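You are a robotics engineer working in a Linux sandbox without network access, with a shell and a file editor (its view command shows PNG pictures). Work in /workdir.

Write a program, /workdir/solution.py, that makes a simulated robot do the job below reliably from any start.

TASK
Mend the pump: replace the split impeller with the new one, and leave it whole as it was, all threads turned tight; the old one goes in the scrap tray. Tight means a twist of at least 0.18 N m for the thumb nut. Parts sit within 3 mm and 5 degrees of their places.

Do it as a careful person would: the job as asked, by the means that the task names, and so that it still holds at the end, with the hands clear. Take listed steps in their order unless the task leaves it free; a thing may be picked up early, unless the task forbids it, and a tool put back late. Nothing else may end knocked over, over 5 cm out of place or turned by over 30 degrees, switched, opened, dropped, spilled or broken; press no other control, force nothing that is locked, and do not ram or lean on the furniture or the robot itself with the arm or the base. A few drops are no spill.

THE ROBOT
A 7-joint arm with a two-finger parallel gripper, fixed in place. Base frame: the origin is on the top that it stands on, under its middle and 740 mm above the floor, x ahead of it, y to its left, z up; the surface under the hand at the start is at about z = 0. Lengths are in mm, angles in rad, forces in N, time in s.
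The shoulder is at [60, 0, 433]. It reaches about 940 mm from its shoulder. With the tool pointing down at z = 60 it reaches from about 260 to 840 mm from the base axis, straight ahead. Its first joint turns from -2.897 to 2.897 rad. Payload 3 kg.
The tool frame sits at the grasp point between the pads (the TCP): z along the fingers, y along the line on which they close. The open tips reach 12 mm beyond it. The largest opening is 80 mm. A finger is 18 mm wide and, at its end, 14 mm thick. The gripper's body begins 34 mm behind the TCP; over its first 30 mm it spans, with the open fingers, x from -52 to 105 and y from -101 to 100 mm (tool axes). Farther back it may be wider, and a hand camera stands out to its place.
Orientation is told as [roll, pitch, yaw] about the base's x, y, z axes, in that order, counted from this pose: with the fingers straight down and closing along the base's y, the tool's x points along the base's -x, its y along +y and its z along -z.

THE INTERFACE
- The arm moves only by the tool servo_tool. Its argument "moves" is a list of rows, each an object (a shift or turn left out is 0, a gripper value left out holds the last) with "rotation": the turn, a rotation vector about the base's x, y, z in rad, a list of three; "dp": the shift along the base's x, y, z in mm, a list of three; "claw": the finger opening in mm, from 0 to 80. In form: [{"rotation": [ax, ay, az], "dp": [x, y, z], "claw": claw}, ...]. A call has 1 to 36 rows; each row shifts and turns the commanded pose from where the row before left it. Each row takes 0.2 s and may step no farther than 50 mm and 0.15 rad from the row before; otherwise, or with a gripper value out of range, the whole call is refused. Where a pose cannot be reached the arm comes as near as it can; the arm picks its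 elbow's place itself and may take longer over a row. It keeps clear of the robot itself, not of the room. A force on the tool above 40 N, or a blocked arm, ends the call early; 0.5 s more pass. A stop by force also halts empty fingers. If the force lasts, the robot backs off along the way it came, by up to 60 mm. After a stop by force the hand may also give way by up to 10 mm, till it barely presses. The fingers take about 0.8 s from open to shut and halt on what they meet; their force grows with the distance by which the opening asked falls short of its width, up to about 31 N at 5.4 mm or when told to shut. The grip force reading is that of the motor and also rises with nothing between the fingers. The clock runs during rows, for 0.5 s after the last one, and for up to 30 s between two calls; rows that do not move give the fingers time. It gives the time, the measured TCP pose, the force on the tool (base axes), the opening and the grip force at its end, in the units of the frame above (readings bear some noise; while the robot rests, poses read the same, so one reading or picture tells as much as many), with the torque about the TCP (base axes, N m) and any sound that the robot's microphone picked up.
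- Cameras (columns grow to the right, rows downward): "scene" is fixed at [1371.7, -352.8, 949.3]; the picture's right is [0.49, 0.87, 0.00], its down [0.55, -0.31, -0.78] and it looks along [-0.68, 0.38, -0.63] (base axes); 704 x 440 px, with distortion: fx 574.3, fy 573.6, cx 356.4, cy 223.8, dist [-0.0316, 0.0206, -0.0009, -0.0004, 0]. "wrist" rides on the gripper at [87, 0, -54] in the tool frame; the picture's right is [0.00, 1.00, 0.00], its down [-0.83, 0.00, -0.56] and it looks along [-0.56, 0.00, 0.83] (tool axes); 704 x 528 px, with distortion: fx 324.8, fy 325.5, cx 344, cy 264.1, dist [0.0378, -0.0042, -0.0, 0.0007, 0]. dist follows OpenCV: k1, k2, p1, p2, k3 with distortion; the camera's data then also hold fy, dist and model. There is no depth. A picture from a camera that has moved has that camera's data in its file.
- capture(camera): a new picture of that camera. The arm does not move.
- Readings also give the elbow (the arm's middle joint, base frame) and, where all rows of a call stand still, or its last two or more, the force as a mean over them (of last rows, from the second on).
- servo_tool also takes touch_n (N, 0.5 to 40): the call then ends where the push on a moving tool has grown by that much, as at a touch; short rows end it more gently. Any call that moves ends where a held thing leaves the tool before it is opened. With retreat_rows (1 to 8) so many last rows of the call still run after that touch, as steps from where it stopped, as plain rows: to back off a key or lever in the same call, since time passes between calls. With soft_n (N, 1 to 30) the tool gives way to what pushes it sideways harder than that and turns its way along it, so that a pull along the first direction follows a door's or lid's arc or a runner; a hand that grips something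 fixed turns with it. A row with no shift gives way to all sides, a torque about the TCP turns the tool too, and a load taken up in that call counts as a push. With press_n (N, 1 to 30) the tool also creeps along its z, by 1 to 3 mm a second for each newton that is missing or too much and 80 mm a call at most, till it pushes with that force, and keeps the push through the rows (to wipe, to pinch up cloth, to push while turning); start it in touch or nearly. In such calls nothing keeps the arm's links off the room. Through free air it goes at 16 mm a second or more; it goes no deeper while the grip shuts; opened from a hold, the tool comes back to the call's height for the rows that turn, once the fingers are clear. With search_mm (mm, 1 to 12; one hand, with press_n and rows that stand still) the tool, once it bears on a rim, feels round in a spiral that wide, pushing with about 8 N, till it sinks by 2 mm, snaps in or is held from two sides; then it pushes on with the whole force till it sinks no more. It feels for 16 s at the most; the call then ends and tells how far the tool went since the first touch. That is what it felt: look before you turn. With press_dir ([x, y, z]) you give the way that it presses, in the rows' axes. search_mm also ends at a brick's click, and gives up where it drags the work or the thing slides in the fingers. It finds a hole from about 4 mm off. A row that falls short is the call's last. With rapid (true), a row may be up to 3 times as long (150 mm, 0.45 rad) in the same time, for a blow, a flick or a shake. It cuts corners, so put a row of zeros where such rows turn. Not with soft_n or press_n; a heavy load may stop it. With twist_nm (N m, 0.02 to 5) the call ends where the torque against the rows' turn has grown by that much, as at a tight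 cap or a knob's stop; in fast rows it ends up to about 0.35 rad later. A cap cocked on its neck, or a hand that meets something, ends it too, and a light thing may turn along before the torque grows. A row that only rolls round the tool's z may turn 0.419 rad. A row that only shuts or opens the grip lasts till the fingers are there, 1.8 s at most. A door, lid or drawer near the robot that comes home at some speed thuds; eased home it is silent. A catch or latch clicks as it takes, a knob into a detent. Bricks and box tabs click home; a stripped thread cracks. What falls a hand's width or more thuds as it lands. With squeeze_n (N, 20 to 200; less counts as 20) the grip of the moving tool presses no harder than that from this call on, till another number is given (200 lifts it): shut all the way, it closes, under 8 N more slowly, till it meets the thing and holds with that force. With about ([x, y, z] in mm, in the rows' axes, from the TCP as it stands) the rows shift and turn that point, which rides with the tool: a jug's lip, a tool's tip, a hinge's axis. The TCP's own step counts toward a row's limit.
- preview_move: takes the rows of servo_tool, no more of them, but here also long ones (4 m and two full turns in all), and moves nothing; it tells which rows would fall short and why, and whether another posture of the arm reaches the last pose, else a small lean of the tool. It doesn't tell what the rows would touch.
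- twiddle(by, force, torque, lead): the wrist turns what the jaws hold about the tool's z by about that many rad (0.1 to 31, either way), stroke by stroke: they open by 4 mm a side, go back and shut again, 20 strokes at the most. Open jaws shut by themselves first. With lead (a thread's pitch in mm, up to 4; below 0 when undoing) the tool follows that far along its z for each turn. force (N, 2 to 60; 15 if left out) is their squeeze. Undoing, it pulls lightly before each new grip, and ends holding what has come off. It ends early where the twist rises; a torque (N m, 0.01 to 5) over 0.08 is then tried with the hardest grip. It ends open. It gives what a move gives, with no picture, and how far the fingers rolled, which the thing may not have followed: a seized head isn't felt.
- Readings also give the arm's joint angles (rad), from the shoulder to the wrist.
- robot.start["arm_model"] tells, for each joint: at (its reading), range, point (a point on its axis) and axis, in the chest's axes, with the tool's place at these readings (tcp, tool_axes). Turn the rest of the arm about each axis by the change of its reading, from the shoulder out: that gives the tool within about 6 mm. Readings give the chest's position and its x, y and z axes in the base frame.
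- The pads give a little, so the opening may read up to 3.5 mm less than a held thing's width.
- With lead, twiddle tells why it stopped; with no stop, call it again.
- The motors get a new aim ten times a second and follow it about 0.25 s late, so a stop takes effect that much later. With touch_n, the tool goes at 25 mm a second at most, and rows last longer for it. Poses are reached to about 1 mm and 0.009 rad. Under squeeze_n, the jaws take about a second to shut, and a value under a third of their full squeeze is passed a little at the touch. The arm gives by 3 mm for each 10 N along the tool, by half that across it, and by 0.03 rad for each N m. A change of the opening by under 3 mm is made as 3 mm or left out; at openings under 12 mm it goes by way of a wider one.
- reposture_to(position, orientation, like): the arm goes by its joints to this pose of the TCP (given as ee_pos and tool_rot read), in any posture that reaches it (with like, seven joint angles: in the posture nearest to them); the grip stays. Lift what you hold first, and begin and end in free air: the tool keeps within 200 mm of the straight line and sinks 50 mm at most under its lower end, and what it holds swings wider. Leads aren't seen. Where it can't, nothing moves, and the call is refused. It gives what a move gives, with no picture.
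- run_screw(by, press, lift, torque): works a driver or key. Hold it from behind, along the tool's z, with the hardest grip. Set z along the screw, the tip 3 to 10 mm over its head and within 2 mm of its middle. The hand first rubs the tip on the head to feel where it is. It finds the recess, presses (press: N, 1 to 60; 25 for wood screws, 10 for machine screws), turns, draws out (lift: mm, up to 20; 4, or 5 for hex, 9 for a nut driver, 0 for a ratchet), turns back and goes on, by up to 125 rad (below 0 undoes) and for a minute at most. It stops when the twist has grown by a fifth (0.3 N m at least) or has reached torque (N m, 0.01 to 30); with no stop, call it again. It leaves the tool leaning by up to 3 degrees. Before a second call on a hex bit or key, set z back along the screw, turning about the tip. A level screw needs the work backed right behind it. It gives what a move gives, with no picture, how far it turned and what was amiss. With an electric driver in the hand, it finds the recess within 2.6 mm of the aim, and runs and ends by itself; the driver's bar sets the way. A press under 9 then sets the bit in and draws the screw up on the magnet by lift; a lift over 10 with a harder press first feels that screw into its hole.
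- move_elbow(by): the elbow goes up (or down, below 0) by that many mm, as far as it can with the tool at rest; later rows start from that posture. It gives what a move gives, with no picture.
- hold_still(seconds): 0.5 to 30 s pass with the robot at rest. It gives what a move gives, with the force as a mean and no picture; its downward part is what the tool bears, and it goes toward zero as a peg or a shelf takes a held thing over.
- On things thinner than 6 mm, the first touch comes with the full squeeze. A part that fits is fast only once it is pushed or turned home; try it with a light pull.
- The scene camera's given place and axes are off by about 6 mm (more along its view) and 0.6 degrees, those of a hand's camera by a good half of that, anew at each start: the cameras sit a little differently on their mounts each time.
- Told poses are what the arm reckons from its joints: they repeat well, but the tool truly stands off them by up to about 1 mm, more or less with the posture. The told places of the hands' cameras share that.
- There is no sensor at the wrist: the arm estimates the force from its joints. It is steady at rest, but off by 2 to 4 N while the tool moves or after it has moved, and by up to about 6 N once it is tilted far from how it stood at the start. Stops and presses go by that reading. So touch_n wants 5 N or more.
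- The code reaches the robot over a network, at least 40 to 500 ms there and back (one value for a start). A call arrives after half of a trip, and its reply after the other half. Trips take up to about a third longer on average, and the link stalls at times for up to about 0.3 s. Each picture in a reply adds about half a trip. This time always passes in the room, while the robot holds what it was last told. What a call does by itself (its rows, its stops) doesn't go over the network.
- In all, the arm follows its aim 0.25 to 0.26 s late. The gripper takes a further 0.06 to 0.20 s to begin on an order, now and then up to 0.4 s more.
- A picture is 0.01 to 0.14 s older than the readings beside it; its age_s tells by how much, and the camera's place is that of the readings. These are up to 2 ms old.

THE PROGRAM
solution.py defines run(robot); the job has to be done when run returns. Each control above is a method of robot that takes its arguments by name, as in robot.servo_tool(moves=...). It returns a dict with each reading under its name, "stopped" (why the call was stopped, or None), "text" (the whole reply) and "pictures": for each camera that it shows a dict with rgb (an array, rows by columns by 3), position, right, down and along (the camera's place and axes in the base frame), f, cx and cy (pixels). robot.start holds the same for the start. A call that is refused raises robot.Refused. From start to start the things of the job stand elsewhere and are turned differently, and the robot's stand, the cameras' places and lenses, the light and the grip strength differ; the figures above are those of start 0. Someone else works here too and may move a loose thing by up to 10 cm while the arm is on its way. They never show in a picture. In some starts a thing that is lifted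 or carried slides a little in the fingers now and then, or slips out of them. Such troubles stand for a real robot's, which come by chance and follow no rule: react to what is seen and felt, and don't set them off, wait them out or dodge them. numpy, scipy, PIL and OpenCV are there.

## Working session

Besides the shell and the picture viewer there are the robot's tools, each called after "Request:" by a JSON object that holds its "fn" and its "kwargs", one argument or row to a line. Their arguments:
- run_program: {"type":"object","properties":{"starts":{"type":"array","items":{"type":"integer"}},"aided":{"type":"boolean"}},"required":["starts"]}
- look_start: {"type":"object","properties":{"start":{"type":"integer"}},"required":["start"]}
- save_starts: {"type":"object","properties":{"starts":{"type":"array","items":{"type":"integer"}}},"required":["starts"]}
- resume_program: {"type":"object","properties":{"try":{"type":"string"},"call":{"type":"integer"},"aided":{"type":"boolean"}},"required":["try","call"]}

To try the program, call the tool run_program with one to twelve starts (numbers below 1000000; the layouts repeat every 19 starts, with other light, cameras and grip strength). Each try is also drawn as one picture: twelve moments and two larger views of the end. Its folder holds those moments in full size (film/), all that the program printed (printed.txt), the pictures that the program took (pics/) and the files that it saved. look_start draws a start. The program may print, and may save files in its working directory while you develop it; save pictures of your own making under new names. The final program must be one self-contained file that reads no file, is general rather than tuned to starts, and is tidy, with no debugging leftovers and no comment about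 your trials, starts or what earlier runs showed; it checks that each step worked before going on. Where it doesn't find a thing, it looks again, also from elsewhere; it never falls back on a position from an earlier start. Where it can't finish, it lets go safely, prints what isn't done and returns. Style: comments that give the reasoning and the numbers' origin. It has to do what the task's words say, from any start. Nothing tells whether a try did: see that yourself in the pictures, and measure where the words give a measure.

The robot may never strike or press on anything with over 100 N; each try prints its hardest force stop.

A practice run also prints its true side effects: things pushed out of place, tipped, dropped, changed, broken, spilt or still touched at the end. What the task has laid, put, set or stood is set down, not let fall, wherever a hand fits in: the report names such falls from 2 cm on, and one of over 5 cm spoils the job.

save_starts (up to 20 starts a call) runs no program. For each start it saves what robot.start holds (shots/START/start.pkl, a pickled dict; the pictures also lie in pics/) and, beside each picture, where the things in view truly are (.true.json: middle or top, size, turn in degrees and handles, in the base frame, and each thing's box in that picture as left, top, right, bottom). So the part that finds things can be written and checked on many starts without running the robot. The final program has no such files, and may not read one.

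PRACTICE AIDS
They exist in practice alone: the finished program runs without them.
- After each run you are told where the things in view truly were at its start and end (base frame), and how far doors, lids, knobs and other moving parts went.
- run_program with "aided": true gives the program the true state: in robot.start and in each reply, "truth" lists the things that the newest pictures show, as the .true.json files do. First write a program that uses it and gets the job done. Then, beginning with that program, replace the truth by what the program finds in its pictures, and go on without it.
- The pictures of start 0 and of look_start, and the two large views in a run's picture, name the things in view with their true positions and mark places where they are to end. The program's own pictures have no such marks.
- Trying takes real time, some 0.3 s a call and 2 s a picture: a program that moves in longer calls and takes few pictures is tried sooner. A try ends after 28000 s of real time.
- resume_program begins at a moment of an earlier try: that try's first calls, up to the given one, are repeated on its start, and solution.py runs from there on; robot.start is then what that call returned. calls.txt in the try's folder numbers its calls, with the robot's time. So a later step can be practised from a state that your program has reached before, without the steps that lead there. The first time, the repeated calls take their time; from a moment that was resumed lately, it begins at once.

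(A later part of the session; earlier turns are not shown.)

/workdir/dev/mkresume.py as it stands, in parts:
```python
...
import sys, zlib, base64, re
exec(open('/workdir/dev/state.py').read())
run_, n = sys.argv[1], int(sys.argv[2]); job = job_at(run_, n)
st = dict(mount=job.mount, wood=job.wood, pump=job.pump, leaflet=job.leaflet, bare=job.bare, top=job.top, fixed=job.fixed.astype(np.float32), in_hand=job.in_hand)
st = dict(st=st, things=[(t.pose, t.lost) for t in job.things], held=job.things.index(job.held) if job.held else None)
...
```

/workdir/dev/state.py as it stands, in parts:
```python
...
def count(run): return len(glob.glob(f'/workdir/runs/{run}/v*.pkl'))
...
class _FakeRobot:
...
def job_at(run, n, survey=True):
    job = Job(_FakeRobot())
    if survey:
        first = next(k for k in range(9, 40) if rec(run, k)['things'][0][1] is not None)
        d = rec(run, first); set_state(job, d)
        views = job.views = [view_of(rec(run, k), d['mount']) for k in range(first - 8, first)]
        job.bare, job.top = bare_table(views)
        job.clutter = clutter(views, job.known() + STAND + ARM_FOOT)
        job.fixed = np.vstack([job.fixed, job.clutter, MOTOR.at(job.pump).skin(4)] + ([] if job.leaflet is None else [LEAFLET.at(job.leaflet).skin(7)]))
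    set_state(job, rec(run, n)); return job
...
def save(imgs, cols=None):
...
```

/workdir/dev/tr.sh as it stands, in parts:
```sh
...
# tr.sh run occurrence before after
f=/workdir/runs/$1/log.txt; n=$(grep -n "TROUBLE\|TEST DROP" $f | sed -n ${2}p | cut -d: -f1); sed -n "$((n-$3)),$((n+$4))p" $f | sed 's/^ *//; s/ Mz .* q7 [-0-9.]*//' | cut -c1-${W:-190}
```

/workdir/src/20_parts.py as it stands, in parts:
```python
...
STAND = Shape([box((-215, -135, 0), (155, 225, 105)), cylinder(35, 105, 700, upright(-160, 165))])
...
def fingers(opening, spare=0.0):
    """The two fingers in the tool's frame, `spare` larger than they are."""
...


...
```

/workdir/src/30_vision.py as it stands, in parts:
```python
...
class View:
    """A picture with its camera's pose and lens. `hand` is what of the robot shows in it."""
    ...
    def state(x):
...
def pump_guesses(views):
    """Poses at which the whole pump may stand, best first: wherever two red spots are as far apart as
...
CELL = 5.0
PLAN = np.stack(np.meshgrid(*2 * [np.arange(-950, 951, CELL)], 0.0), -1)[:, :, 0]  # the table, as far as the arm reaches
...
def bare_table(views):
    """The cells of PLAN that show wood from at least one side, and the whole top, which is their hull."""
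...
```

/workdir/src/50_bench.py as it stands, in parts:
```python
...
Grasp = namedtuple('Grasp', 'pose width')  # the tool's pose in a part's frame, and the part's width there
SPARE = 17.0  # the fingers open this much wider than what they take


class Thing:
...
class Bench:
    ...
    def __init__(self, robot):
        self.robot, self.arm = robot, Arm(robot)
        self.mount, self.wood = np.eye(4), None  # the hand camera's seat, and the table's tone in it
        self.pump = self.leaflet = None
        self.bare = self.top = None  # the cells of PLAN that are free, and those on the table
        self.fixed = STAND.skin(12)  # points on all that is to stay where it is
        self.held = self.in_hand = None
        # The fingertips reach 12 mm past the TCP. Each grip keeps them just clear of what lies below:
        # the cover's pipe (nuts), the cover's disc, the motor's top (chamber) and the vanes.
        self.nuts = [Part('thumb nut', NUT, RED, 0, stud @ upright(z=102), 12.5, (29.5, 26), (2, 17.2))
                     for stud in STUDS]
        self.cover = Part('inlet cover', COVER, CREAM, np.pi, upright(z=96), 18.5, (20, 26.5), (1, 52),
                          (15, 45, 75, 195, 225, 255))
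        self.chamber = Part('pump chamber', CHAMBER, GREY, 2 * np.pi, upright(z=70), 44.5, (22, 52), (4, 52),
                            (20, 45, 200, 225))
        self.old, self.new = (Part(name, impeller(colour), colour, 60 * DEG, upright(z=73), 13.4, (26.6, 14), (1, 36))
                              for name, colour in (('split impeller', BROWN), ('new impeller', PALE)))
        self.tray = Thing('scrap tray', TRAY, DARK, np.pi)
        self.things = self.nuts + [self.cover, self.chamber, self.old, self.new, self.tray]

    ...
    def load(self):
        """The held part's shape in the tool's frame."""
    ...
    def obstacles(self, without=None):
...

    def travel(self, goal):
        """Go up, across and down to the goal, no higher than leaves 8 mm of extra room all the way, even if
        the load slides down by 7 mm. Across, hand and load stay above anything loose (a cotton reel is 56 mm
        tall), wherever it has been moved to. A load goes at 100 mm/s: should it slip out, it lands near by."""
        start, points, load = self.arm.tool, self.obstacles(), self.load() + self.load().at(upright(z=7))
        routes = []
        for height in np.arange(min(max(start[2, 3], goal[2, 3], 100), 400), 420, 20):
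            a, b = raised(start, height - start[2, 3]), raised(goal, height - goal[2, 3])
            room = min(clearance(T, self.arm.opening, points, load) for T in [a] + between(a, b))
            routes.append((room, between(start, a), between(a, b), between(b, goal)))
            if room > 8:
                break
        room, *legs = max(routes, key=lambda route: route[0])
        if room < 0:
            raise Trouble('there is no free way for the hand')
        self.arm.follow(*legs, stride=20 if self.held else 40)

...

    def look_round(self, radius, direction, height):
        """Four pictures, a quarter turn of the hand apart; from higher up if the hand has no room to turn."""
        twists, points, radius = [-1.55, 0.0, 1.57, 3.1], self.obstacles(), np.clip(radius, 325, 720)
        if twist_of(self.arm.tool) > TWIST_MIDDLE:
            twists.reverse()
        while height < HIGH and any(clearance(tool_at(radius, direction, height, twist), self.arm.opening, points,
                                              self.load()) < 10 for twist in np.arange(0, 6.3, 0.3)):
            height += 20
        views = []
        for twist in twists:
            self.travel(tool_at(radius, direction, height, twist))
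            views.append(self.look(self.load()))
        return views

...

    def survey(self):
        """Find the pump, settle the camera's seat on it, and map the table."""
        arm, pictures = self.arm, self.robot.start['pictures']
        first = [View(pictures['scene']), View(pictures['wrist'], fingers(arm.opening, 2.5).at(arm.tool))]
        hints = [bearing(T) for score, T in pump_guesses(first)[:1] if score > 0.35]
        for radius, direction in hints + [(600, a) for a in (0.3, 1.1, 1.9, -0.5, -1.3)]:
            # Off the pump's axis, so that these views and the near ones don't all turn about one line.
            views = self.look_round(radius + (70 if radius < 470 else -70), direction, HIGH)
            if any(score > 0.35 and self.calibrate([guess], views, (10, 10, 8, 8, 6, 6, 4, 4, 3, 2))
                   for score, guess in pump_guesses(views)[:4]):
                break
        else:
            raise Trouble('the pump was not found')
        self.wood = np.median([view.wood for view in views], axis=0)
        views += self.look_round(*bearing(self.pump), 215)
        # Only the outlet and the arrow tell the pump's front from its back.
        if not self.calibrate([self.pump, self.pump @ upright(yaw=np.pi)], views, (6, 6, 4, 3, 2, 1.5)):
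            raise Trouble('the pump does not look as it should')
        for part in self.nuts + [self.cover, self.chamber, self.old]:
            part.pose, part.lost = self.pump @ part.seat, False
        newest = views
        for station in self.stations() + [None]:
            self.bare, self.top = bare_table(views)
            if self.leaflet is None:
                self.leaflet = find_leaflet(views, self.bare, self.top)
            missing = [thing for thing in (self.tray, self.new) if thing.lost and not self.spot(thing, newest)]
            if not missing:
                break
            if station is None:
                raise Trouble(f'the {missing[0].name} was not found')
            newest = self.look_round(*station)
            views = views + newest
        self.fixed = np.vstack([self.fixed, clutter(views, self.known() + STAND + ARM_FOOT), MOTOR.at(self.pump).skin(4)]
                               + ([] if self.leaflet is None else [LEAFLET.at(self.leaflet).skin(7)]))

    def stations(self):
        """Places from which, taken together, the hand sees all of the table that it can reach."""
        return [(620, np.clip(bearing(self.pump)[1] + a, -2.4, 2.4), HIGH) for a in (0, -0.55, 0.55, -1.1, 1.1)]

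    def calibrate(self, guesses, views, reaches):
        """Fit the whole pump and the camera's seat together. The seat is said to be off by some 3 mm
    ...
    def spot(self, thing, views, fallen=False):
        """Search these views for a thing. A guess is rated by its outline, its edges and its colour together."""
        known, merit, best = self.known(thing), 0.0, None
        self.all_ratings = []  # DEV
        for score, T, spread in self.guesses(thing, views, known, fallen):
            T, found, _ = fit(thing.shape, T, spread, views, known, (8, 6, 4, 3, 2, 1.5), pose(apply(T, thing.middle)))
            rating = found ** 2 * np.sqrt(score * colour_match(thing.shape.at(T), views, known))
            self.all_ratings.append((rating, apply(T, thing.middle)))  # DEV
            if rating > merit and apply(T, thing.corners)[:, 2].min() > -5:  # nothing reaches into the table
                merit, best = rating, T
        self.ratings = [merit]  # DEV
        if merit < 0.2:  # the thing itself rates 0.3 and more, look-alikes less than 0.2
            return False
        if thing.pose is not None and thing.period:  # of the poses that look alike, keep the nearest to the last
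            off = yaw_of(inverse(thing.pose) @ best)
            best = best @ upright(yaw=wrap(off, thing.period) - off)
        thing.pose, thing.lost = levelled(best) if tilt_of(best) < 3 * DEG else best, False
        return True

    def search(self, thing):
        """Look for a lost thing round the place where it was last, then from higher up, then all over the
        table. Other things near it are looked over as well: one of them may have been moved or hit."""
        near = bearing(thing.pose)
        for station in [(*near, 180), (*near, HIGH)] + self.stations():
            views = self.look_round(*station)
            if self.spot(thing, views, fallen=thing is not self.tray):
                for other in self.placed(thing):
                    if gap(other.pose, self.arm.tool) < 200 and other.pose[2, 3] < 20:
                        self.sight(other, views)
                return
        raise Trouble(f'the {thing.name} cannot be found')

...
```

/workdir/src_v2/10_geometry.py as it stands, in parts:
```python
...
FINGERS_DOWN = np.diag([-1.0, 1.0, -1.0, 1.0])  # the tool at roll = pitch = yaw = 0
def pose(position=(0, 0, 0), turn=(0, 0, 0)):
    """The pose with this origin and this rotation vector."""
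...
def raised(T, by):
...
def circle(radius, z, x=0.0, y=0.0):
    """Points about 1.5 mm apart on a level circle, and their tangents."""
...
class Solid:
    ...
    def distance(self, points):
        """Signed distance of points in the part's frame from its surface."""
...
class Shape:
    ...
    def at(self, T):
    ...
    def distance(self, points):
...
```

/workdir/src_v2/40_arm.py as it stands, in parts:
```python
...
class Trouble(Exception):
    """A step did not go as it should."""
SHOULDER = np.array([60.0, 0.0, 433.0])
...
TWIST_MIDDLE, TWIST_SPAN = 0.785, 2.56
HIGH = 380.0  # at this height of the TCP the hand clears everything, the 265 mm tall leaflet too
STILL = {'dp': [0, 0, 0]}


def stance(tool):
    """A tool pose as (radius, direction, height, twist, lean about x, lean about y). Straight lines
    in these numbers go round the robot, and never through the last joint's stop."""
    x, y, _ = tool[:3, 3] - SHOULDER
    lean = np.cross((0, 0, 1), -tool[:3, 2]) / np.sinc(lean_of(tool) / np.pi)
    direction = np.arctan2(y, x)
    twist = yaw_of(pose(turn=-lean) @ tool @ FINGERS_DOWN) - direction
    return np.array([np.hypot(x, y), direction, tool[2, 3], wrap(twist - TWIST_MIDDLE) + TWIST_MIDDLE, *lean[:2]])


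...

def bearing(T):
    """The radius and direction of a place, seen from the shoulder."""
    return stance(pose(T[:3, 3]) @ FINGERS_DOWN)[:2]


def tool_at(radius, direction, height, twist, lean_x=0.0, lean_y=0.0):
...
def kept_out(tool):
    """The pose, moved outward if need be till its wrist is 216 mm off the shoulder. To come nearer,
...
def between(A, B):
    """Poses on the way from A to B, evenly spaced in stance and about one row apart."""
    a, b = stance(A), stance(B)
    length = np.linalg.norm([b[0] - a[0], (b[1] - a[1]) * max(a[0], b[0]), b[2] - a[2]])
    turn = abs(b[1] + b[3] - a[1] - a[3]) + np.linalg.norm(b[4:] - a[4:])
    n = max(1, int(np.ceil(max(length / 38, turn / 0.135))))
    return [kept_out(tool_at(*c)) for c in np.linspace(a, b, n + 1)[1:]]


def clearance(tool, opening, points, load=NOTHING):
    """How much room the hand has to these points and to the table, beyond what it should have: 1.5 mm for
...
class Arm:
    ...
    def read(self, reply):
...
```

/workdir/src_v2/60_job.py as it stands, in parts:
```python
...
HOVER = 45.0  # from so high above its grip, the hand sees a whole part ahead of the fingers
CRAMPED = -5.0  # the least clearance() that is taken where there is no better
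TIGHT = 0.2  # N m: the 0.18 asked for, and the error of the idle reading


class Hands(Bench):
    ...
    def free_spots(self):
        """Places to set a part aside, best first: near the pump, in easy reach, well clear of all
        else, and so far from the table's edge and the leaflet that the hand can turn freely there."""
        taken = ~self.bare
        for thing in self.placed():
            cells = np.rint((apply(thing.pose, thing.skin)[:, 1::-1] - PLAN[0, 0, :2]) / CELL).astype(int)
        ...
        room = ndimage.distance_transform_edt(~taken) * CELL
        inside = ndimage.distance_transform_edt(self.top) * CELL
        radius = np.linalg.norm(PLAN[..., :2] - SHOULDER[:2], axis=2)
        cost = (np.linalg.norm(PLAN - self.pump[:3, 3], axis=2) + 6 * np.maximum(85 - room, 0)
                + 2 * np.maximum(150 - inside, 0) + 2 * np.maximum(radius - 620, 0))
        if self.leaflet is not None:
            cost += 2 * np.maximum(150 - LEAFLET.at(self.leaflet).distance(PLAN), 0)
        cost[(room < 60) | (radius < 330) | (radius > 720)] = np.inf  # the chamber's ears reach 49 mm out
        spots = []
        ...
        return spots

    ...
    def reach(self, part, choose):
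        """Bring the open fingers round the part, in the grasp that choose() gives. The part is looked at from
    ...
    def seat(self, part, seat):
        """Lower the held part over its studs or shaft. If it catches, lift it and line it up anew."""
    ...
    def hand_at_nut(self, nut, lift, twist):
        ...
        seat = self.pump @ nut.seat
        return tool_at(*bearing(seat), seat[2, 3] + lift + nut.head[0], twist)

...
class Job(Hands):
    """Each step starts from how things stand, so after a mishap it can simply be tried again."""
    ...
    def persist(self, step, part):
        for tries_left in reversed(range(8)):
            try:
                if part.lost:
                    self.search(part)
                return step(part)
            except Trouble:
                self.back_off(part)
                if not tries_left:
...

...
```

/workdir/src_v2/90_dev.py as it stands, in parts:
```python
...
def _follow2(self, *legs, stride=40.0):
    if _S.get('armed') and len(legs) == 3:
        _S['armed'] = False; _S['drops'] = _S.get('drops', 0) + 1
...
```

```bash
cd /workdir; sed -n '588,642p;708,768p' runs/026_start50/log.txt | sed 's/^ *//; s/ Mz .* q7 [-0-9.]*//' | grep -v "^~fit\|^preview" | cut -c1-190
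```

```text
SPOT inlet cover views 4 fallen True -> True [599.1 -46.5  21. ] yaw -17.9 tilt 179.6 cpu 10.4 | T [600.0, -46.0, 11.0] yaw -18.0 tilt 180
match(thumb nut) -> [450.2 -45.5  -0.4] yaw 20.0 tilt 0.0
match(thumb nut) -> [552.4 -41.5  -0.4] yaw -120.0 tilt 0.0
put_on(inlet cover) call 267 t 653.4
pick(inlet cover, ([449.8  94.8  96.1] yaw 0.1 tilt 0.0)) call 267 t 653.4
reach(inlet cover, .) call 267 t 653.4
choose_grasp(inlet cover) -> [ 2.6  2.2 -3.9] yaw -140.0 tilt 35.0 w 52
>269  1 [0. 0. 0.]  -> [479.1, 88.3, 180.1] [-0.002, 0.005, -1.344] w 69.5 F [-1.1, -0.4, -2.0]
>270  16 [ 121.9 -137.7 -110.2]  -> [601.0, -50.2, 70.2] [0.002, 0.609, -1.009] w 69.5 F [-0.3, 0.2, -2.9]
LOOK 62 (call 271) T: inlet cover [600.0, -46.0] z [0.0, 21.0] yaw -18.0 tilt 180
match(inlet cover) -> [599.7 -46.4  20.7] yaw -18.0 tilt 179.6
>272  3 [  0.5   0.9 -15.6]  -> [601.5, -48.5, 54.9] [0.009, 0.615, -1.003] w 69.5 F [0.2, 2.1, -2.3]
>273  3 [ 0.  -0.8 -0.3]  -> [601.7, -49.7, 54.5] [0.018, 0.606, -1.009] w 69.5 F [0.5, 0.0, -1.6]
>274  8 [ -0.2   0.4 -29.9] {'touch_n': 12} -> [602.1, -49.4, 24.9] [0.0, 0.609, -1.007] w 69.5 F [0.4, 1.0, -1.0]
LOOK 63 (call 275) T: inlet cover [600.0, -46.0] z [0.0, 21.0] yaw -18.0 tilt 180
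match(inlet cover) -> [599.7 -46.5  20.7] yaw -18.1 tilt 179.2
>276  3 [-0.6  0.  -0.3]  -> [601.0, -50.0, 24.0] [-0.009, 0.604, -1.021] w 69.5 F [-0.8, 1.3, -2.8]
>277  3 [0.5 0.6 0.6]  -> [601.6, -49.2, 25.1] [-0.018, 0.604, -1.021] w 69.5 F [0.9, 0.4, -2.2]
>278  1 [0. 0. 0.]  -> [601.6, -49.2, 25.2] [-0.018, 0.604, -1.021] w 50.0 F [0.8, 0.2, -2.2]
>279  3 [ 0.  0. 10.] {'touch_n': 16} -> [601.6, -49.2, 34.7] [-0.018, 0.604, -1.021] w 50.0 F [0.1, 0.7, -3.3]
park(inlet cover) call 279 t 686.9
choose_goal(.) -> [635.1  11.2  48.7] yaw -167.3 tilt 105.0
carry(inlet cover, [635.1  11.2  48.7] yaw -167.3 tilt 105.0, 70) call 280 t 686.9
>281  35 [35.1 57.4 88.4]  -> [637.2, 8.3, 122.6] [0.01, -0.698, 2.084] w 50.0 F [1.3, 0.0, -2.9]
LOOK 64 (call 282) T: inlet cover [631.0, 19.0] z [61.0, 167.0] yaw -167.0 tilt 106
match(inlet cover) -> [635.7  10.5 117.1] yaw -166.9 tilt 104.7
IN HAND [1.6 0.2 5.8] change [1.4 0.3 0.2] [-0.  -0.  -0.2]
is_clear(.) -> True
set_down(inlet cover, .) call 282 t 696.4
choose_goal(.) -> [635.1  11.3  48.7] yaw -166.9 tilt 105.0
>284  7 [ -0.6   0.9 -54.5]  -> [636.2, 9.2, 68.3] [0.01, -0.698, 2.092] w 50.0 F [0.4, 0.8, -2.5]
>285  7 [  0.4  -0.  -15.7] {'touch_n': 12} -> [636.9, 8.8, 54.3] [0.0, -0.696, 2.098] w 50.0 F [-1.0, 0.9, 2.2]
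let_go(inlet cover) call 285 t 701.3
>286  2 [0. 0. 1.]  -> [637.0, 8.8, 54.2] [0.0, -0.698, 2.098] w 69.1 F [0.9, 1.3, -2.0]
>287  4 [ 0. -0. 45.]  -> [637.0, 9.0, 98.6] [0.0, -0.696, 2.098] w 69.1 F [0.2, 1.3, -2.8]
LOOK 65 (call 288) T: inlet cover [612.0, 70.0] z [0.0, 21.0] yaw 162.0 tilt 180
match(inlet cover) -> None
SPOT inlet cover views 1 fallen False -> False  cpu 0.5 | T [612.0, 70.0, 11.0] yaw 162.0 tilt 180
!! TROUBLE the inlet cover is not where it was put
back_off(inlet cover) call 288 t 704.0
>289  1 [0. 0. 0.]  -> [637.0, 9.0, 98.6] [0.0, -0.696, 2.098] w 69.1 F [0.0, 1.2, -2.8]
SPOT inlet cover views 4 fallen True -> True [596.5  54.1  21.1] yaw 26.9 tilt 179.7 cpu 12.4 | T [596.0, 54.0, 11.0] yaw 27.0 tilt 180
match(thumb nut) -> [450.5 -44.9  -0.4] yaw 20.0 tilt 0.0
match(thumb nut) -> [552.8 -40.7  -0.4] yaw -120.0 tilt 0.0
match(split impeller) -> [700.4 154.4   3.9] yaw -0.2 tilt 0.0
match(scrap tray) -> [700.2 158.4  -0.4] yaw -0.0 tilt 0.0
put_on(inlet cover) call 323 t 794.9
pick(inlet cover, ([449.8  94.8  96.1] yaw 0.1 tilt 0.0)) call 323 t 794.9
reach(inlet cover, .) call 323 t 794.9
choose_grasp(inlet cover) -> [ 3.4  0.3 -3.9] yaw -175.0 tilt 35.0 w 52
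>325  1 [0. 0. 0.]  -> [620.9, 17.9, 180.3] [0.0, 0.0, -1.517] w 69.5 F [-0.3, -1.1, 0.6]
>326  27 [ -21.2   37.5 -110.3]  -> [599.4, 55.7, 69.6] [0.002, 0.604, 0.378] w 69.5 F [2.2, -2.3, -1.4]
LOOK 76 (call 327) T: inlet cover [596.0, 54.0] z [0.0, 21.0] yaw 27.0 tilt 180
match(inlet cover) -> [597.   54.   20.8] yaw 26.9 tilt 179.3
>328  3 [  0.7  -0.4 -14.8]  -> [599.8, 54.7, 55.0] [0.002, 0.604, 0.388] w 69.5 F [1.6, -2.2, 0.9]
>329  3 [ 0.3  0.6 -0.2]  -> [600.2, 55.4, 55.4] [0.002, 0.592, 0.377] w 69.5 F [1.6, -1.8, -0.1]
>330  3 [-0.1 -0.1 -0.6]  -> [600.0, 55.4, 54.2] [0.009, 0.598, 0.391] w 69.5 F [2.5, -1.1, -0.9]
>331  8 [  0.1  -0.1 -29.4] {'touch_n': 12} -> [600.2, 55.7, 25.3] [0.0, 0.604, 0.377] w 69.5 F [2.7, -1.9, -1.3]
LOOK 77 (call 332) T: inlet cover [596.0, 54.0] z [0.0, 21.0] yaw 27.0 tilt 180
match(inlet cover) -> [596.8  54.   20.7] yaw 26.7 tilt 179.1
>333  3 [-0.3 -0.4 -0.6]  -> [600.0, 55.6, 24.7] [0.002, 0.592, 0.377] w 69.5 F [2.0, -2.1, -1.5]
>334  1 [0. 0. 0.]  -> [599.9, 54.8, 24.4] [0.003, 0.592, 0.382] w 50.8 F [2.4, -2.3, -1.5]
>335  3 [ 0.  0. 10.] {'touch_n': 16} -> [600.2, 54.8, 33.8] [0.003, 0.592, 0.382] w 50.8 F [1.1, -2.1, -2.2]
park(inlet cover) call 335 t 834.9
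choose_goal(.) -> [630.6  16.9  39.4] yaw 139.8 tilt 110.0
carry(inlet cover, [630.6  16.9  39.4] yaw 139.8 tilt 110.0, 70) call 336 t 834.9
>337  30 [ 32.  -39.6  79.9]  -> [632.0, 15.3, 113.9] [-0.01, -0.614, 2.182] w 50.8 F [-0.4, 0.9, -3.4]
LOOK 78 (call 338) T: inlet cover [626.0, 24.0] z [64.0, 147.0] yaw 140.0 tilt 111
match(inlet cover) -> [631.1  16.8 109.5] yaw 139.6 tilt 111.0
IN HAND [ 1.1 -0.   4.8] change [ 0.5 -0.4  0. ] [0.  0.  0.3]
is_clear(.) -> True
set_down(inlet cover, .) call 338 t 843.7
choose_goal(.) -> [630.5  16.8  39.4] yaw 139.5 tilt 110.0
>340  7 [ -0.4  -0.1 -55.9]  -> [631.3, 15.5, 58.4] [-0.01, -0.614, 2.182] w 50.8 F [1.2, 1.2, -3.3]
>341  7 [  0.3  -0.3 -15.9] {'touch_n': 12} -> [631.3, 15.7, 44.1] [-0.006, -0.616, 2.178] w 50.8 F [-1.2, 3.0, 4.4]
let_go(inlet cover) call 341 t 848.5
>342  2 [0. 0. 1.]  -> [631.2, 15.6, 43.0] [-0.006, -0.616, 2.178] w 68.8 F [0.1, 0.4, -0.2]
>343  4 [ 0.  0. 45.]  -> [630.9, 14.9, 88.4] [-0.006, -0.616, 2.178] w 68.8 F [0.3, 0.5, -4.8]
LOOK 79 (call 344) T: inlet cover [634.0, 33.0] z [-30.0, 63.0] yaw 92.0 tilt 130
match(inlet cover) -> None
SPOT inlet cover views 1 fallen False -> False  cpu 0.4 | T [634.0, 33.0, 16.0] yaw 92.0 tilt 130
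!! TROUBLE the inlet cover is not where it was put
back_off(inlet cover) call 344 t 851.1
```

```bash
cd /workdir; python3 - <<'E'
def sub(p, *pairs):
    s=open(p).read()
    for a,b in pairs:
        assert s.count(a)==1,(p,a,s.count(a))
        s=s.replace(a,b)
    open(p,'w').write(s)
sub('src/40_arm.py',
('''    """Poses on the way from A to B, evenly spaced in stance and about one row apart."""
''','''    """Poses on the way from A to B, about one row apart. The way is straight, so that it stays over
    the table, but where it would come nearer to the shoulder than NEAR, it bends round."""
'''),
('''    return [kept_out(tool_at(*c)) for c in np.linspace(a, b, n + 1)[1:]]
''','''    way = np.linspace(a, b, n + 1)[1:]
    x, y, _ = (np.linspace(A[:3, 3], B[:3, 3], n + 1)[1:] - SHOULDER).T
    way[:, 0] = np.maximum(np.hypot(x, y), np.minimum(way[:, 0], NEAR))
    if abs(b[1] - a[1]) < 2.6:  # else the straight line passes close by the robot, or behind it
        way[:, 1] = np.arctan2(y, x)
    return [kept_out(tool_at(*c)) for c in way]
'''),
('''HIGH = 380.0''','''NEAR, FAR = 330.0, 720.0  # between these radii from the shoulder the hand can point down at any height used
HIGH = 380.0'''),
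('''STILL = {'dp': [0, 0, 0]}
''','''CRAMPED = -5.0  # the least clearance() that is taken where there is no better
STILL = {'dp': [0, 0, 0]}
'''),
('''    """A tool pose as (radius, direction, height, twist, lean about x, lean about y). Straight lines
    in these numbers go round the robot, and never through the last joint's stop."""''',
'''    """A tool pose as (radius, direction, height, twist, lean about x, lean about y).
    Going evenly from one twist to another never leads through the last joint's stop."""'''),
('''def bearing(T):
    """The radius and direction of a place, seen from the shoulder."""
    return stance(pose(T[:3, 3]) @ FINGERS_DOWN)[:2]
''','''def bearing(place):
    """The radius and direction of a place, seen from the shoulder."""
    return stance(pose(place) @ FINGERS_DOWN)[:2]
'''))
sub('src/50_bench.py',
('''SPARE = 17.0  # the fingers open this much wider than what they take
''','''SPARE = 17.0  # the fingers open this much wider than what they take
RADIUS = np.linalg.norm(PLAN[..., :2] - SHOULDER[:2], axis=2)  # of each cell from the shoulder
'''),
('''        self.bare = self.top = None  # the cells of PLAN that are free, and those on the table
''','''        self.bare = self.top = None  # the cells of PLAN that are free, and those on the table
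        self.crowding = None  # for each cell, how much room the hand lacks there to turn freely
'''),
('''    def travel(self, goal):''','''    def station(self, place):
        """The bearing of the nearest place over which the hand can turn freely."""
        cost = np.linalg.norm(PLAN[..., :2] - place[:2], axis=2) + 3 * self.crowding
        return bearing(PLAN[np.unravel_index(cost.argmin(), cost.shape)])

    def routes(self, start, goal):
        """Ways up, across and down, the lowest first. The hand turns as it goes, or else only out in the open."""
        for height in np.arange(np.clip(max(start[2, 3], goal[2, 3]), 100, 400), 420, 20):
            ends = [raised(T, height - T[2, 3]) for T in (start, goal)]
            yield [start, *ends, goal]
            stops = [tool_at(*self.station(T[:3, 3]), *stance(T)[2:]) for T in ends]
            if max(map(gap, ends, stops)) > 20:
                yield [start, ends[0], *stops, ends[1], goal]

    def travel(self, goal):'''),
('''        """Go up, across and down to the goal, no higher than leaves 8 mm of extra room all the way, even if
        the load slides down by 7 mm.''','''        """Go to the goal by the first route that leaves 8 mm of extra room all the way, even if the load
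        slides down by 7 mm.'''),
('''        routes = []
        for height in np.arange(min(max(start[2, 3], goal[2, 3], 100), 400), 420, 20):
            a, b = raised(start, height - start[2, 3]), raised(goal, height - goal[2, 3])
            room = min(clearance(T, self.arm.opening, points, load) for T in [a] + between(a, b))
            routes.append((room, between(start, a), between(a, b), between(b, goal)))
            if room > 8:
                break
        room, *legs = max(routes, key=lambda route: route[0])
        if room < 0:
            raise Trouble('there is no free way for the hand')
''','''        rated = []
        for route in self.routes(start, goal):
            legs = list(map(between, route, route[1:]))
            room = min(clearance(T, self.arm.opening, points, load) for T in sum(legs[1:-1], [route[1]]))
            rated.append((room, legs))
            if room > 8:
                break
        room, legs = max(rated, key=lambda route: route[0])
        if room < min(CRAMPED, clearance(start, self.arm.opening, points)):
            raise Trouble('there is no free way for the hand')
'''),
('''    def look_round(self, radius, direction, height):
        """Four pictures, a quarter turn of the hand apart; from higher up if the hand has no room to turn."""
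        twists, points, radius = [-1.55, 0.0, 1.57, 3.1], self.obstacles(), np.clip(radius, 325, 720)
''','''    def look_round(self, place, height):
        """Four pictures, a quarter turn of the hand apart; from higher up if the hand has no room to turn."""
        twists, points, (radius, direction) = [-1.55, 0.0, 1.57, 3.1], self.obstacles(), self.station(place)
'''),
('''    def survey(self):
''','''    def map_table(self, views):
        """The hand sweeps 125 mm as it turns. It needs that and some more from the robot's
        stand, and from the table's edge, where a wall may stand."""
        self.bare, self.top = bare_table(views)
        room = np.minimum(ndimage.distance_transform_edt(self.top) * CELL, STAND.distance(PLAN + (0, 0, 50)))
        self.crowding = np.maximum(150 - room, 0) + np.abs(RADIUS - RADIUS.clip(NEAR, FAR))

    def stations(self):
        """Places 300 mm apart all over the table, as far as the arm reaches; the nearest first."""
        places = PLAN[::60, ::60][(self.top & (RADIUS > 200) & (RADIUS < 850))[::60, ::60]]
        return sorted(places, key=lambda place: np.linalg.norm(place - self.arm.tool[:3, 3]))

    def survey(self):
'''),
('''        hints = [bearing(T) for score, T in pump_guesses(first)[:1] if score > 0.35]
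        for radius, direction in hints + [(600, a) for a in (0.3, 1.1, 1.9, -0.5, -1.3)]:
            # Off the pump's axis, so that these views and the near ones don't all turn about one line.
            views = self.look_round(radius + (70 if radius < 470 else -70), direction, HIGH)
''','''        self.map_table(first)
        hints = [bearing(T[:3, 3]) for score, T in pump_guesses(first)[:1] if score > 0.35]
        # 70 mm off the pump's axis, so that these views and the near ones don't all turn about one line.
        hints = [tool_at(radius + (70 if radius < 470 else -70), direction, 0, 0)[:3, 3] for radius, direction in hints]
        for place in hints + self.stations():
            views = self.look_round(place, HIGH)
'''),
('''        views += self.look_round(*bearing(self.pump), 215)
''','''        views += self.look_round(self.pump[:3, 3], 215)
'''),
('''        for station in self.stations() + [None]:
            self.bare, self.top = bare_table(views)
''','''        for place in self.stations() + [None]:
            self.map_table(views)
'''),
('''            if station is None:''','''            if place is None:'''),
('''self.look_round(*station)
            views = views + newest''','''self.look_round(place, HIGH)
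            views = views + newest'''),
('''    def stations(self):
        """Places from which, taken together, the hand sees all of the table that it can reach."""
        return [(620, np.clip(bearing(self.pump)[1] + a, -2.4, 2.4), HIGH) for a in (0, -0.55, 0.55, -1.1, 1.1)]

''',''),
('''        if merit < 0.2:  # the thing itself rates 0.3 and more, look-alikes less than 0.2''',
 '''        if merit < 0.13:  # the thing itself rates 0.15 to 0.6, look-alikes 0.11 at most'''),
('''        near = bearing(thing.pose)
        for station in [(*near, 180), (*near, HIGH)] + self.stations():
            views = self.look_round(*station)
''','''        for place, height in [(thing.pose[:3, 3], 180)] + [(place, HIGH) for place in [thing.pose[:3, 3]] + self.stations()]:
            views = self.look_round(place, height)
'''))
sub('src/60_job.py',
('''CRAMPED = -5.0  # the least clearance() that is taken where there is no better
''',''),
('''        else, and so far from the table's edge and the leaflet that the hand can turn freely there."""''',
 '''        else, and where the hand can turn freely."""'''),
('''        inside = ndimage.distance_transform_edt(self.top) * CELL
        radius = np.linalg.norm(PLAN[..., :2] - SHOULDER[:2], axis=2)
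''',''),
('''                + 2 * np.maximum(150 - inside, 0) + 2 * np.maximum(radius - 620, 0))''',
 '''                + 2 * self.crowding + 2 * np.maximum(RADIUS - 620, 0))'''),
('''(radius < 330) | (radius > 720)]''','''(RADIUS < NEAR) | (RADIUS > FAR)]'''),
('''tool_at(*bearing(seat), ''','''tool_at(*bearing(seat[:3, 3]), '''),
('''self.look_round(*bearing(self.pump), 215)''','''self.look_round(self.pump[:3, 3], 215)'''),
('reversed(range(8))','reversed(range(12))'))
sub('dev/state.py',("job.bare, job.top = bare_table(views)","job.map_table(views)"))
sub('dev/mkresume.py',("top=job.top,","top=job.top, crowding=job.crowding.astype(np.float32),"))
sub('src/90_dev.py',("len(legs) == 3","len(legs) >= 3"))
E
grep -n "bearing(" src/*.py; cat > dev/a4.py <<'E'
exec(open('/workdir/dev/state.py').read())
ims=[]
runs={}
for d in sorted(glob.glob('/workdir/runs/02[246]_start*')): runs[int(d.split('start')[1])%19]=d.split('/')[-1]
print(sorted(runs))
for L in range(19):
    s=pickle.load(open(f'/workdir/shots/{L}/start.pkl','rb')); job=Job(_FakeRobot()); job.arm.read(s)
    first=[View(s['pictures']['scene']),View(s['pictures']['wrist'],fingers(80,2.5).at(job.arm.tool))]
    job.map_table(first); sc,T=pump_guesses(first)[0]; p=T[:3,3]
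    r,a=bearing(p); h=tool_at(r+(70 if r<470 else -70),a,0,0)[:3,3]
    st=lambda q: tool_at(*job.station(q),0,0)[:3,3]
    line=f'{L} pump {p[:2].round()} snap hint {np.linalg.norm(st(h)-h):.0f} pump {np.linalg.norm(st(p)-p):.0f} n {len(job.stations())}'
    img=np.zeros(job.top.shape+(3,),np.uint8); img[job.top]=(70,70,70); img[job.bare]=(150,120,70); img[job.crowding==0]+=np.uint8([0,80,0])
    px=lambda q: tuple(int(x) for x in (q[:2]+950)/5)
    for q in job.stations(): cv2.circle(img,px(st(q)),4,(255,255,255),-1)
    cv2.circle(img,px(p),5,(255,0,0),-1); cv2.circle(img,px(SHOULDER),8,(0,0,255),-1)
    if L in runs:
        job=job_at(runs[L],9); p=job.pump[:3,3]*(1,1,0); line+=f' | after survey: pump snap {np.linalg.norm(st(p)-p):.0f} n {len(job.stations())}'
        cs,_=cv2.findContours(job.top.astype(np.uint8),0,1); cv2.drawContours(img,cs,-1,(255,255,0),1)
    print(line); ims.append(img[40:,100:][::-1].copy())
save(ims,5)
E
python3 dev/a4.py
```

```text
src/40_arm.py:35:def bearing(place):
src/50_bench.py:126:        return bearing(PLAN[np.unravel_index(cost.argmin(), cost.shape)])
src/50_bench.py:196:        hints = [bearing(T[:3, 3]) for score, T in pump_guesses(first)[:1] if score > 0.35]
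src/60_job.py:261:        return tool_at(*bearing(seat[:3, 3]), seat[2, 3] + lift + nut.head[0], twist)
[0, 1, 2, 3, 4, 5, 6, 7, 8, 9, 10, 11, 12, 13, 14, 15, 16, 17, 18]
0 pump [550. 144.] snap hint 2 pump 1 n 7 | after survey: pump snap 0 n 9
1 pump [197. 594.] snap hint 2 pump 2 n 7 | after survey: pump snap 1 n 7
2 pump [462. 246.] snap hint 2 pump 3 n 9 | after survey: pump snap 1 n 9
3 pump [150. 492.] snap hint 2 pump 2 n 7 | after survey: pump snap 2 n 7
4 pump [191. 455.] snap hint 3 pump 1 n 7 | after survey: pump snap 0 n 6
5 pump [364. 421.] snap hint 2 pump 2 n 5 | after survey: pump snap 2 n 7
6 pump [550. 151.] snap hint 2 pump 1 n 9 | after survey: pump snap 2 n 8
7 pump [499. 246.] snap hint 2 pump 1 n 9 | after survey: pump snap 0 n 9
8 pump [500. 196.] snap hint 2 pump 1 n 9 | after survey: pump snap 1 n 9
9 pump [438. 220.] snap hint 2 pump 2 n 9 | after survey: pump snap 1 n 9
10 pump [494. 155.] snap hint 2 pump 1 n 9 | after survey: pump snap 1 n 9
11 pump [452. 146.] snap hint 2 pump 3 n 7 | after survey: pump snap 0 n 9
12 pump [444.  95.] snap hint 3 pump 1 n 6 | after survey: pump snap 1 n 6
13 pump [358. 348.] snap hint 2 pump 3 n 5 | after survey: pump snap 2 n 5
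14 pump [509. 163.] snap hint 27 pump 2 n 6 | after survey: pump snap 1 n 9
15 pump [347. 144.] snap hint 1 pump 10 n 9 | after survey: pump snap 7 n 9
16 pump [550.  95.] snap hint 2 pump 0 n 6 | after survey: pump snap 1 n 6
17 pump [164. 452.] snap hint 1 pump 3 n 7 | after survey: pump snap 1 n 7
18 pump [447. 142.] snap hint 3 pump 2 n 9 | after survey: pump snap 1 n 9
```

View /workdir/dev/m.png

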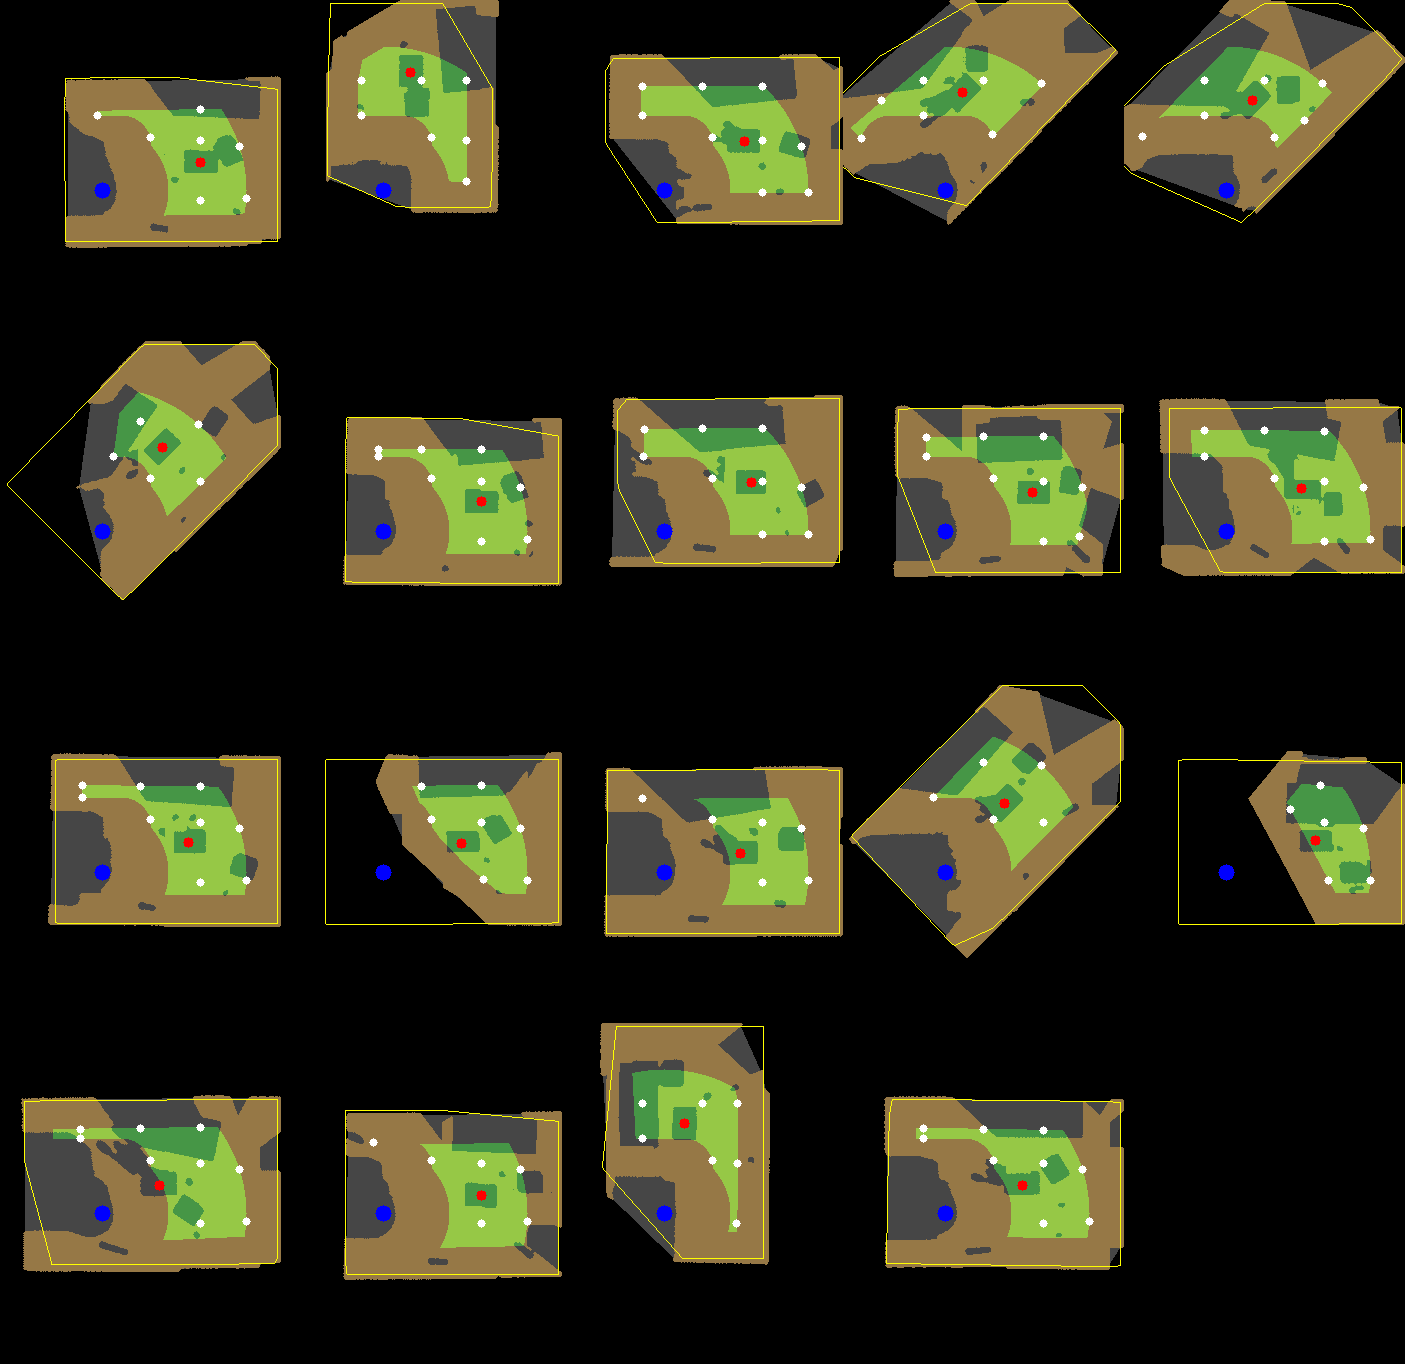

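```bash
cd /workdir; cat > dev/sub.py <<'E'
def sub(p, *pairs):
    s=open(p).read()
    for a,b in pairs:
        assert s.count(a)==1,(p,a,s.count(a))
        s=s.replace(a,b)
    open(p,'w').write(s)
E
python3 - <<'E'
exec(open('dev/sub.py').read())
sub('src/50_bench.py',("+ 3 * self.crowding","+ 30 * self.crowding"),
('''        for place, height in [(thing.pose[:3, 3], 180)] + [(place, HIGH) for place in [thing.pose[:3, 3]] + self.stations()]:
            views = self.look_round(place, height)
''','''        places = 2 * [thing.pose[:3, 3]] + self.stations()
        for k, place in enumerate(places):
            try:
                views = self.look_round(place, HIGH if k else 180)
            except Trouble:
                continue
'''))
sub('src/60_job.py',('''            try:
                if part.lost:
                    self.search(part)
                return step(part)
''','''            if part.lost:
                self.search(part)
            try:
                return step(part)
'''))
E
cat dev/tq.py; python3 dev/tq.py 026; python3 dev/tq.py 024
```

```text
import sys,glob,re,numpy as np
for f in sorted(glob.glob(f'/workdir/runs/{sys.argv[1]}_start*/log.txt')):
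    L=open(f).read().split('\n'); out=[]
    for i,l in enumerate(L):
        if 'hold_still' in l:
            idle=float(re.search(r'Mz (\S+)',l).group(1)); t=[]
            for m in L[i+1:]:
                if 'check_home' in m or 'TROUBLE' in m: break
                if re.match(r' *>\d+  1 ',m) and ' w 2' in m: t.append(float(re.search(r'Mz (\S+)',m).group(1))-idle)
            t=np.array(t); out.append(f'idle {idle:5.2f} n {len(t):3d} free {t[:-8].mean() if len(t)>8 else np.nan:5.2f}±{t[:-8].std() if len(t)>8 else np.nan:4.2f} last {np.round(t[-8:],1)}')
    print(f.split('/')[-2], *out, sep='\n   ')
026_start40
   idle  0.18 n  21 free -0.02±0.06 last [0.1 0.1 0.2 0.2 0.2 0.3 0.3 0.4]
   idle  0.20 n  21 free  0.03±0.05 last [0.  0.1 0.1 0.1 0.3 0.3 0.6 0.3]
026_start41
026_start42
026_start43
   idle  0.11 n  24 free -0.07±0.07 last [ 0.  -0.1  0.1  0.3  0.1  0.5  0.6  0.2]
   idle  0.02 n  19 free  0.05±0.10 last [0.2 0.1 0.  0.  0.1 0.4 0.5 0.3]
026_start45
   idle  0.07 n  30 free -0.05±0.12 last [0.1 0.2 0.1 0.3 0.3 0.2 0.3 0.1]
   idle  0.03 n  22 free -0.10±0.07 last [0.1 0.1 0.2 0.3 0.5 0.2 0.4 0.3]
026_start46
026_start47
   idle  0.00 n  21 free  0.03±0.07 last [0.  0.1 0.1 0.1 0.1 0.3 0.6 0.5]
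   idle  0.03 n  23 free  0.00±0.06 last [0.2 0.2 0.2 0.2 0.3 0.3 0.1 0.3]
026_start48
026_start49
026_start50
026_start52
026_start53
   idle -0.01 n  21 free  0.01±0.07 last [-0.   0.1  0.2  0.1  0.2  0.3  0.5  0.5]
   idle -0.05 n  20 free  0.08±0.06 last [ 0.2  0.1  0.2  0.2  0.2 -0.1  0.3  0.6]
024_start13
   idle  0.02 n  46 free -0.00±0.15 last [0.1 0.1 0.4 0.4 0.  0.3 0.2 0.2]
   idle  0.03 n  26 free -0.15±0.08 last [0.  0.3 0.5 0.1 0.1 0.2 0.1 0.4]
024_start14
   idle  0.03 n  24 free -0.04±0.05 last [0.  0.  0.1 0.3 0.4 0.2 0.2 0.5]
   idle  0.01 n  21 free -0.01±0.06 last [ 0.   0.   0.2 -0.   0.2  0.3  0.6  0.4]
024_start15
   idle  0.03 n  19 free  0.02±0.08 last [0.2 0.2 0.2 0.2 0.1 0.1 0.4 0.4]
024_start16
   idle  0.06 n  23 free -0.03±0.05 last [0.  0.1 0.2 0.2 0.4 0.4 0.2 0.3]
   idle  0.04 n  22 free -0.03±0.08 last [-0.  -0.   0.1  0.3  0.4  0.4  0.3  0.2]
024_start17
   idle  0.03 n  23 free  0.04±0.05 last [0.1 0.1 0.1 0.1 0.2 0.4 0.5 0.4]
   idle  0.12 n  22 free -0.10±0.04 last [-0.   0.1 -0.   0.2  0.2  0.3  0.4  0.4]
024_start18
   idle -0.05 n  23 free -0.02±0.05 last [0.1 0.1 0.1 0.2 0.1 0.3 0.4 0.3]
   idle -0.06 n  21 free -0.03±0.06 last [0.1 0.  0.1 0.3 0.3 0.3 0.4 0.6]
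024_start23
   idle -0.01 n  23 free  0.02±0.06 last [0.2 0.2 0.1 0.1 0.3 0.4 0.3 0.3]
   idle  0.11 n  35 free -0.02±0.20 last [0.1 0.1 0.3 0.1 0.2 0.2 0.1 0.4]
024_start25
   idle  0.01 n  25 free -0.08±0.06 last [0.2 0.2 0.2 0.3 0.3 0.1 0.2 0.1]
   idle -0.10 n  19 free  0.03±0.07 last [0.2 0.  0.1 0.1 0.2 0.3 0.5 0.3]
024_start38
   idle -0.12 n  20 free  0.02±0.08 last [0.3 0.2 0.  0.2 0.1 0.3 0.2 0.4]
   idle -0.02 n  22 free -0.09±0.11 last [0.  0.  0.2 0.3 0.3 0.4 0.3 0.2]
024_start39
   idle  0.10 n  24 free -0.09±0.10 last [-0.2  0.   0.2  0.2  0.4  0.4  0.4  0.4]
   idle -0.04 n  18 free  0.12±0.11 last [0.1 0.1 0.2 0.1 0.3 0.2 0.2 0.6]
024_start7
   idle -0.03 n  21 free  0.03±0.06 last [0.  0.  0.2 0.2 0.1 0.2 0.4 0.4]
   idle  0.01 n  22 free -0.01±0.05 last [ 0.1  0.1 -0.   0.4  0.2  0.3  0.4  0.2]
024_start8
   idle  0.02 n  23 free  0.02±0.08 last [0.  0.1 0.2 0.2 0.2 0.3 0.5 0.4]
   idle  0.00 n  21 free  0.05±0.09 last [ 0.2 -0.   0.2  0.2  0.1  0.2  0.5  0.5]
```

```bash
cd /workdir; python3 - <<'E'
import numpy as np
r=np.random.default_rng(0); N=200000; K=60
k=np.arange(1,K+1); contact=r.normal(14,1.7,N)[:,None]
true=np.clip((k-contact)*0.15*0.4,0,0.36)
read=true+r.standard_t(8,N)[:,None]*0.05+r.normal(0,1,(N,K))*r.uniform(.05,.11,N)[:,None]
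c=np.c_[np.zeros(N),read.cumsum(1)]
for w,extra in ((8,0),(8,3),(8,4),(12,0),(12,2)):
    m=(c[:,w:]-c[:,:-w])/w; ok=m>=0.2; n=np.where(ok.any(1),ok.argmax(1)+w,K); fin=true[np.arange(N),np.minimum(n+extra,K)-1]
    print(w,extra,'P(<0.18)',(fin<0.18).mean(),'never',(~ok.any(1)).mean(),'steps',np.percentile(n+extra,[50,95]))
E
```

```text
8 0 P(<0.18) 0.00932 never 0.00213 steps [21. 25.]
8 3 P(<0.18) 0.00484 never 0.00213 steps [24. 28.]
8 4 P(<0.18) 0.00446 never 0.00213 steps [25. 29.]
12 0 P(<0.18) 0.00517 never 0.002925 steps [24. 28.]
12 2 P(<0.18) 0.00297 never 0.002925 steps [26. 30.]
```

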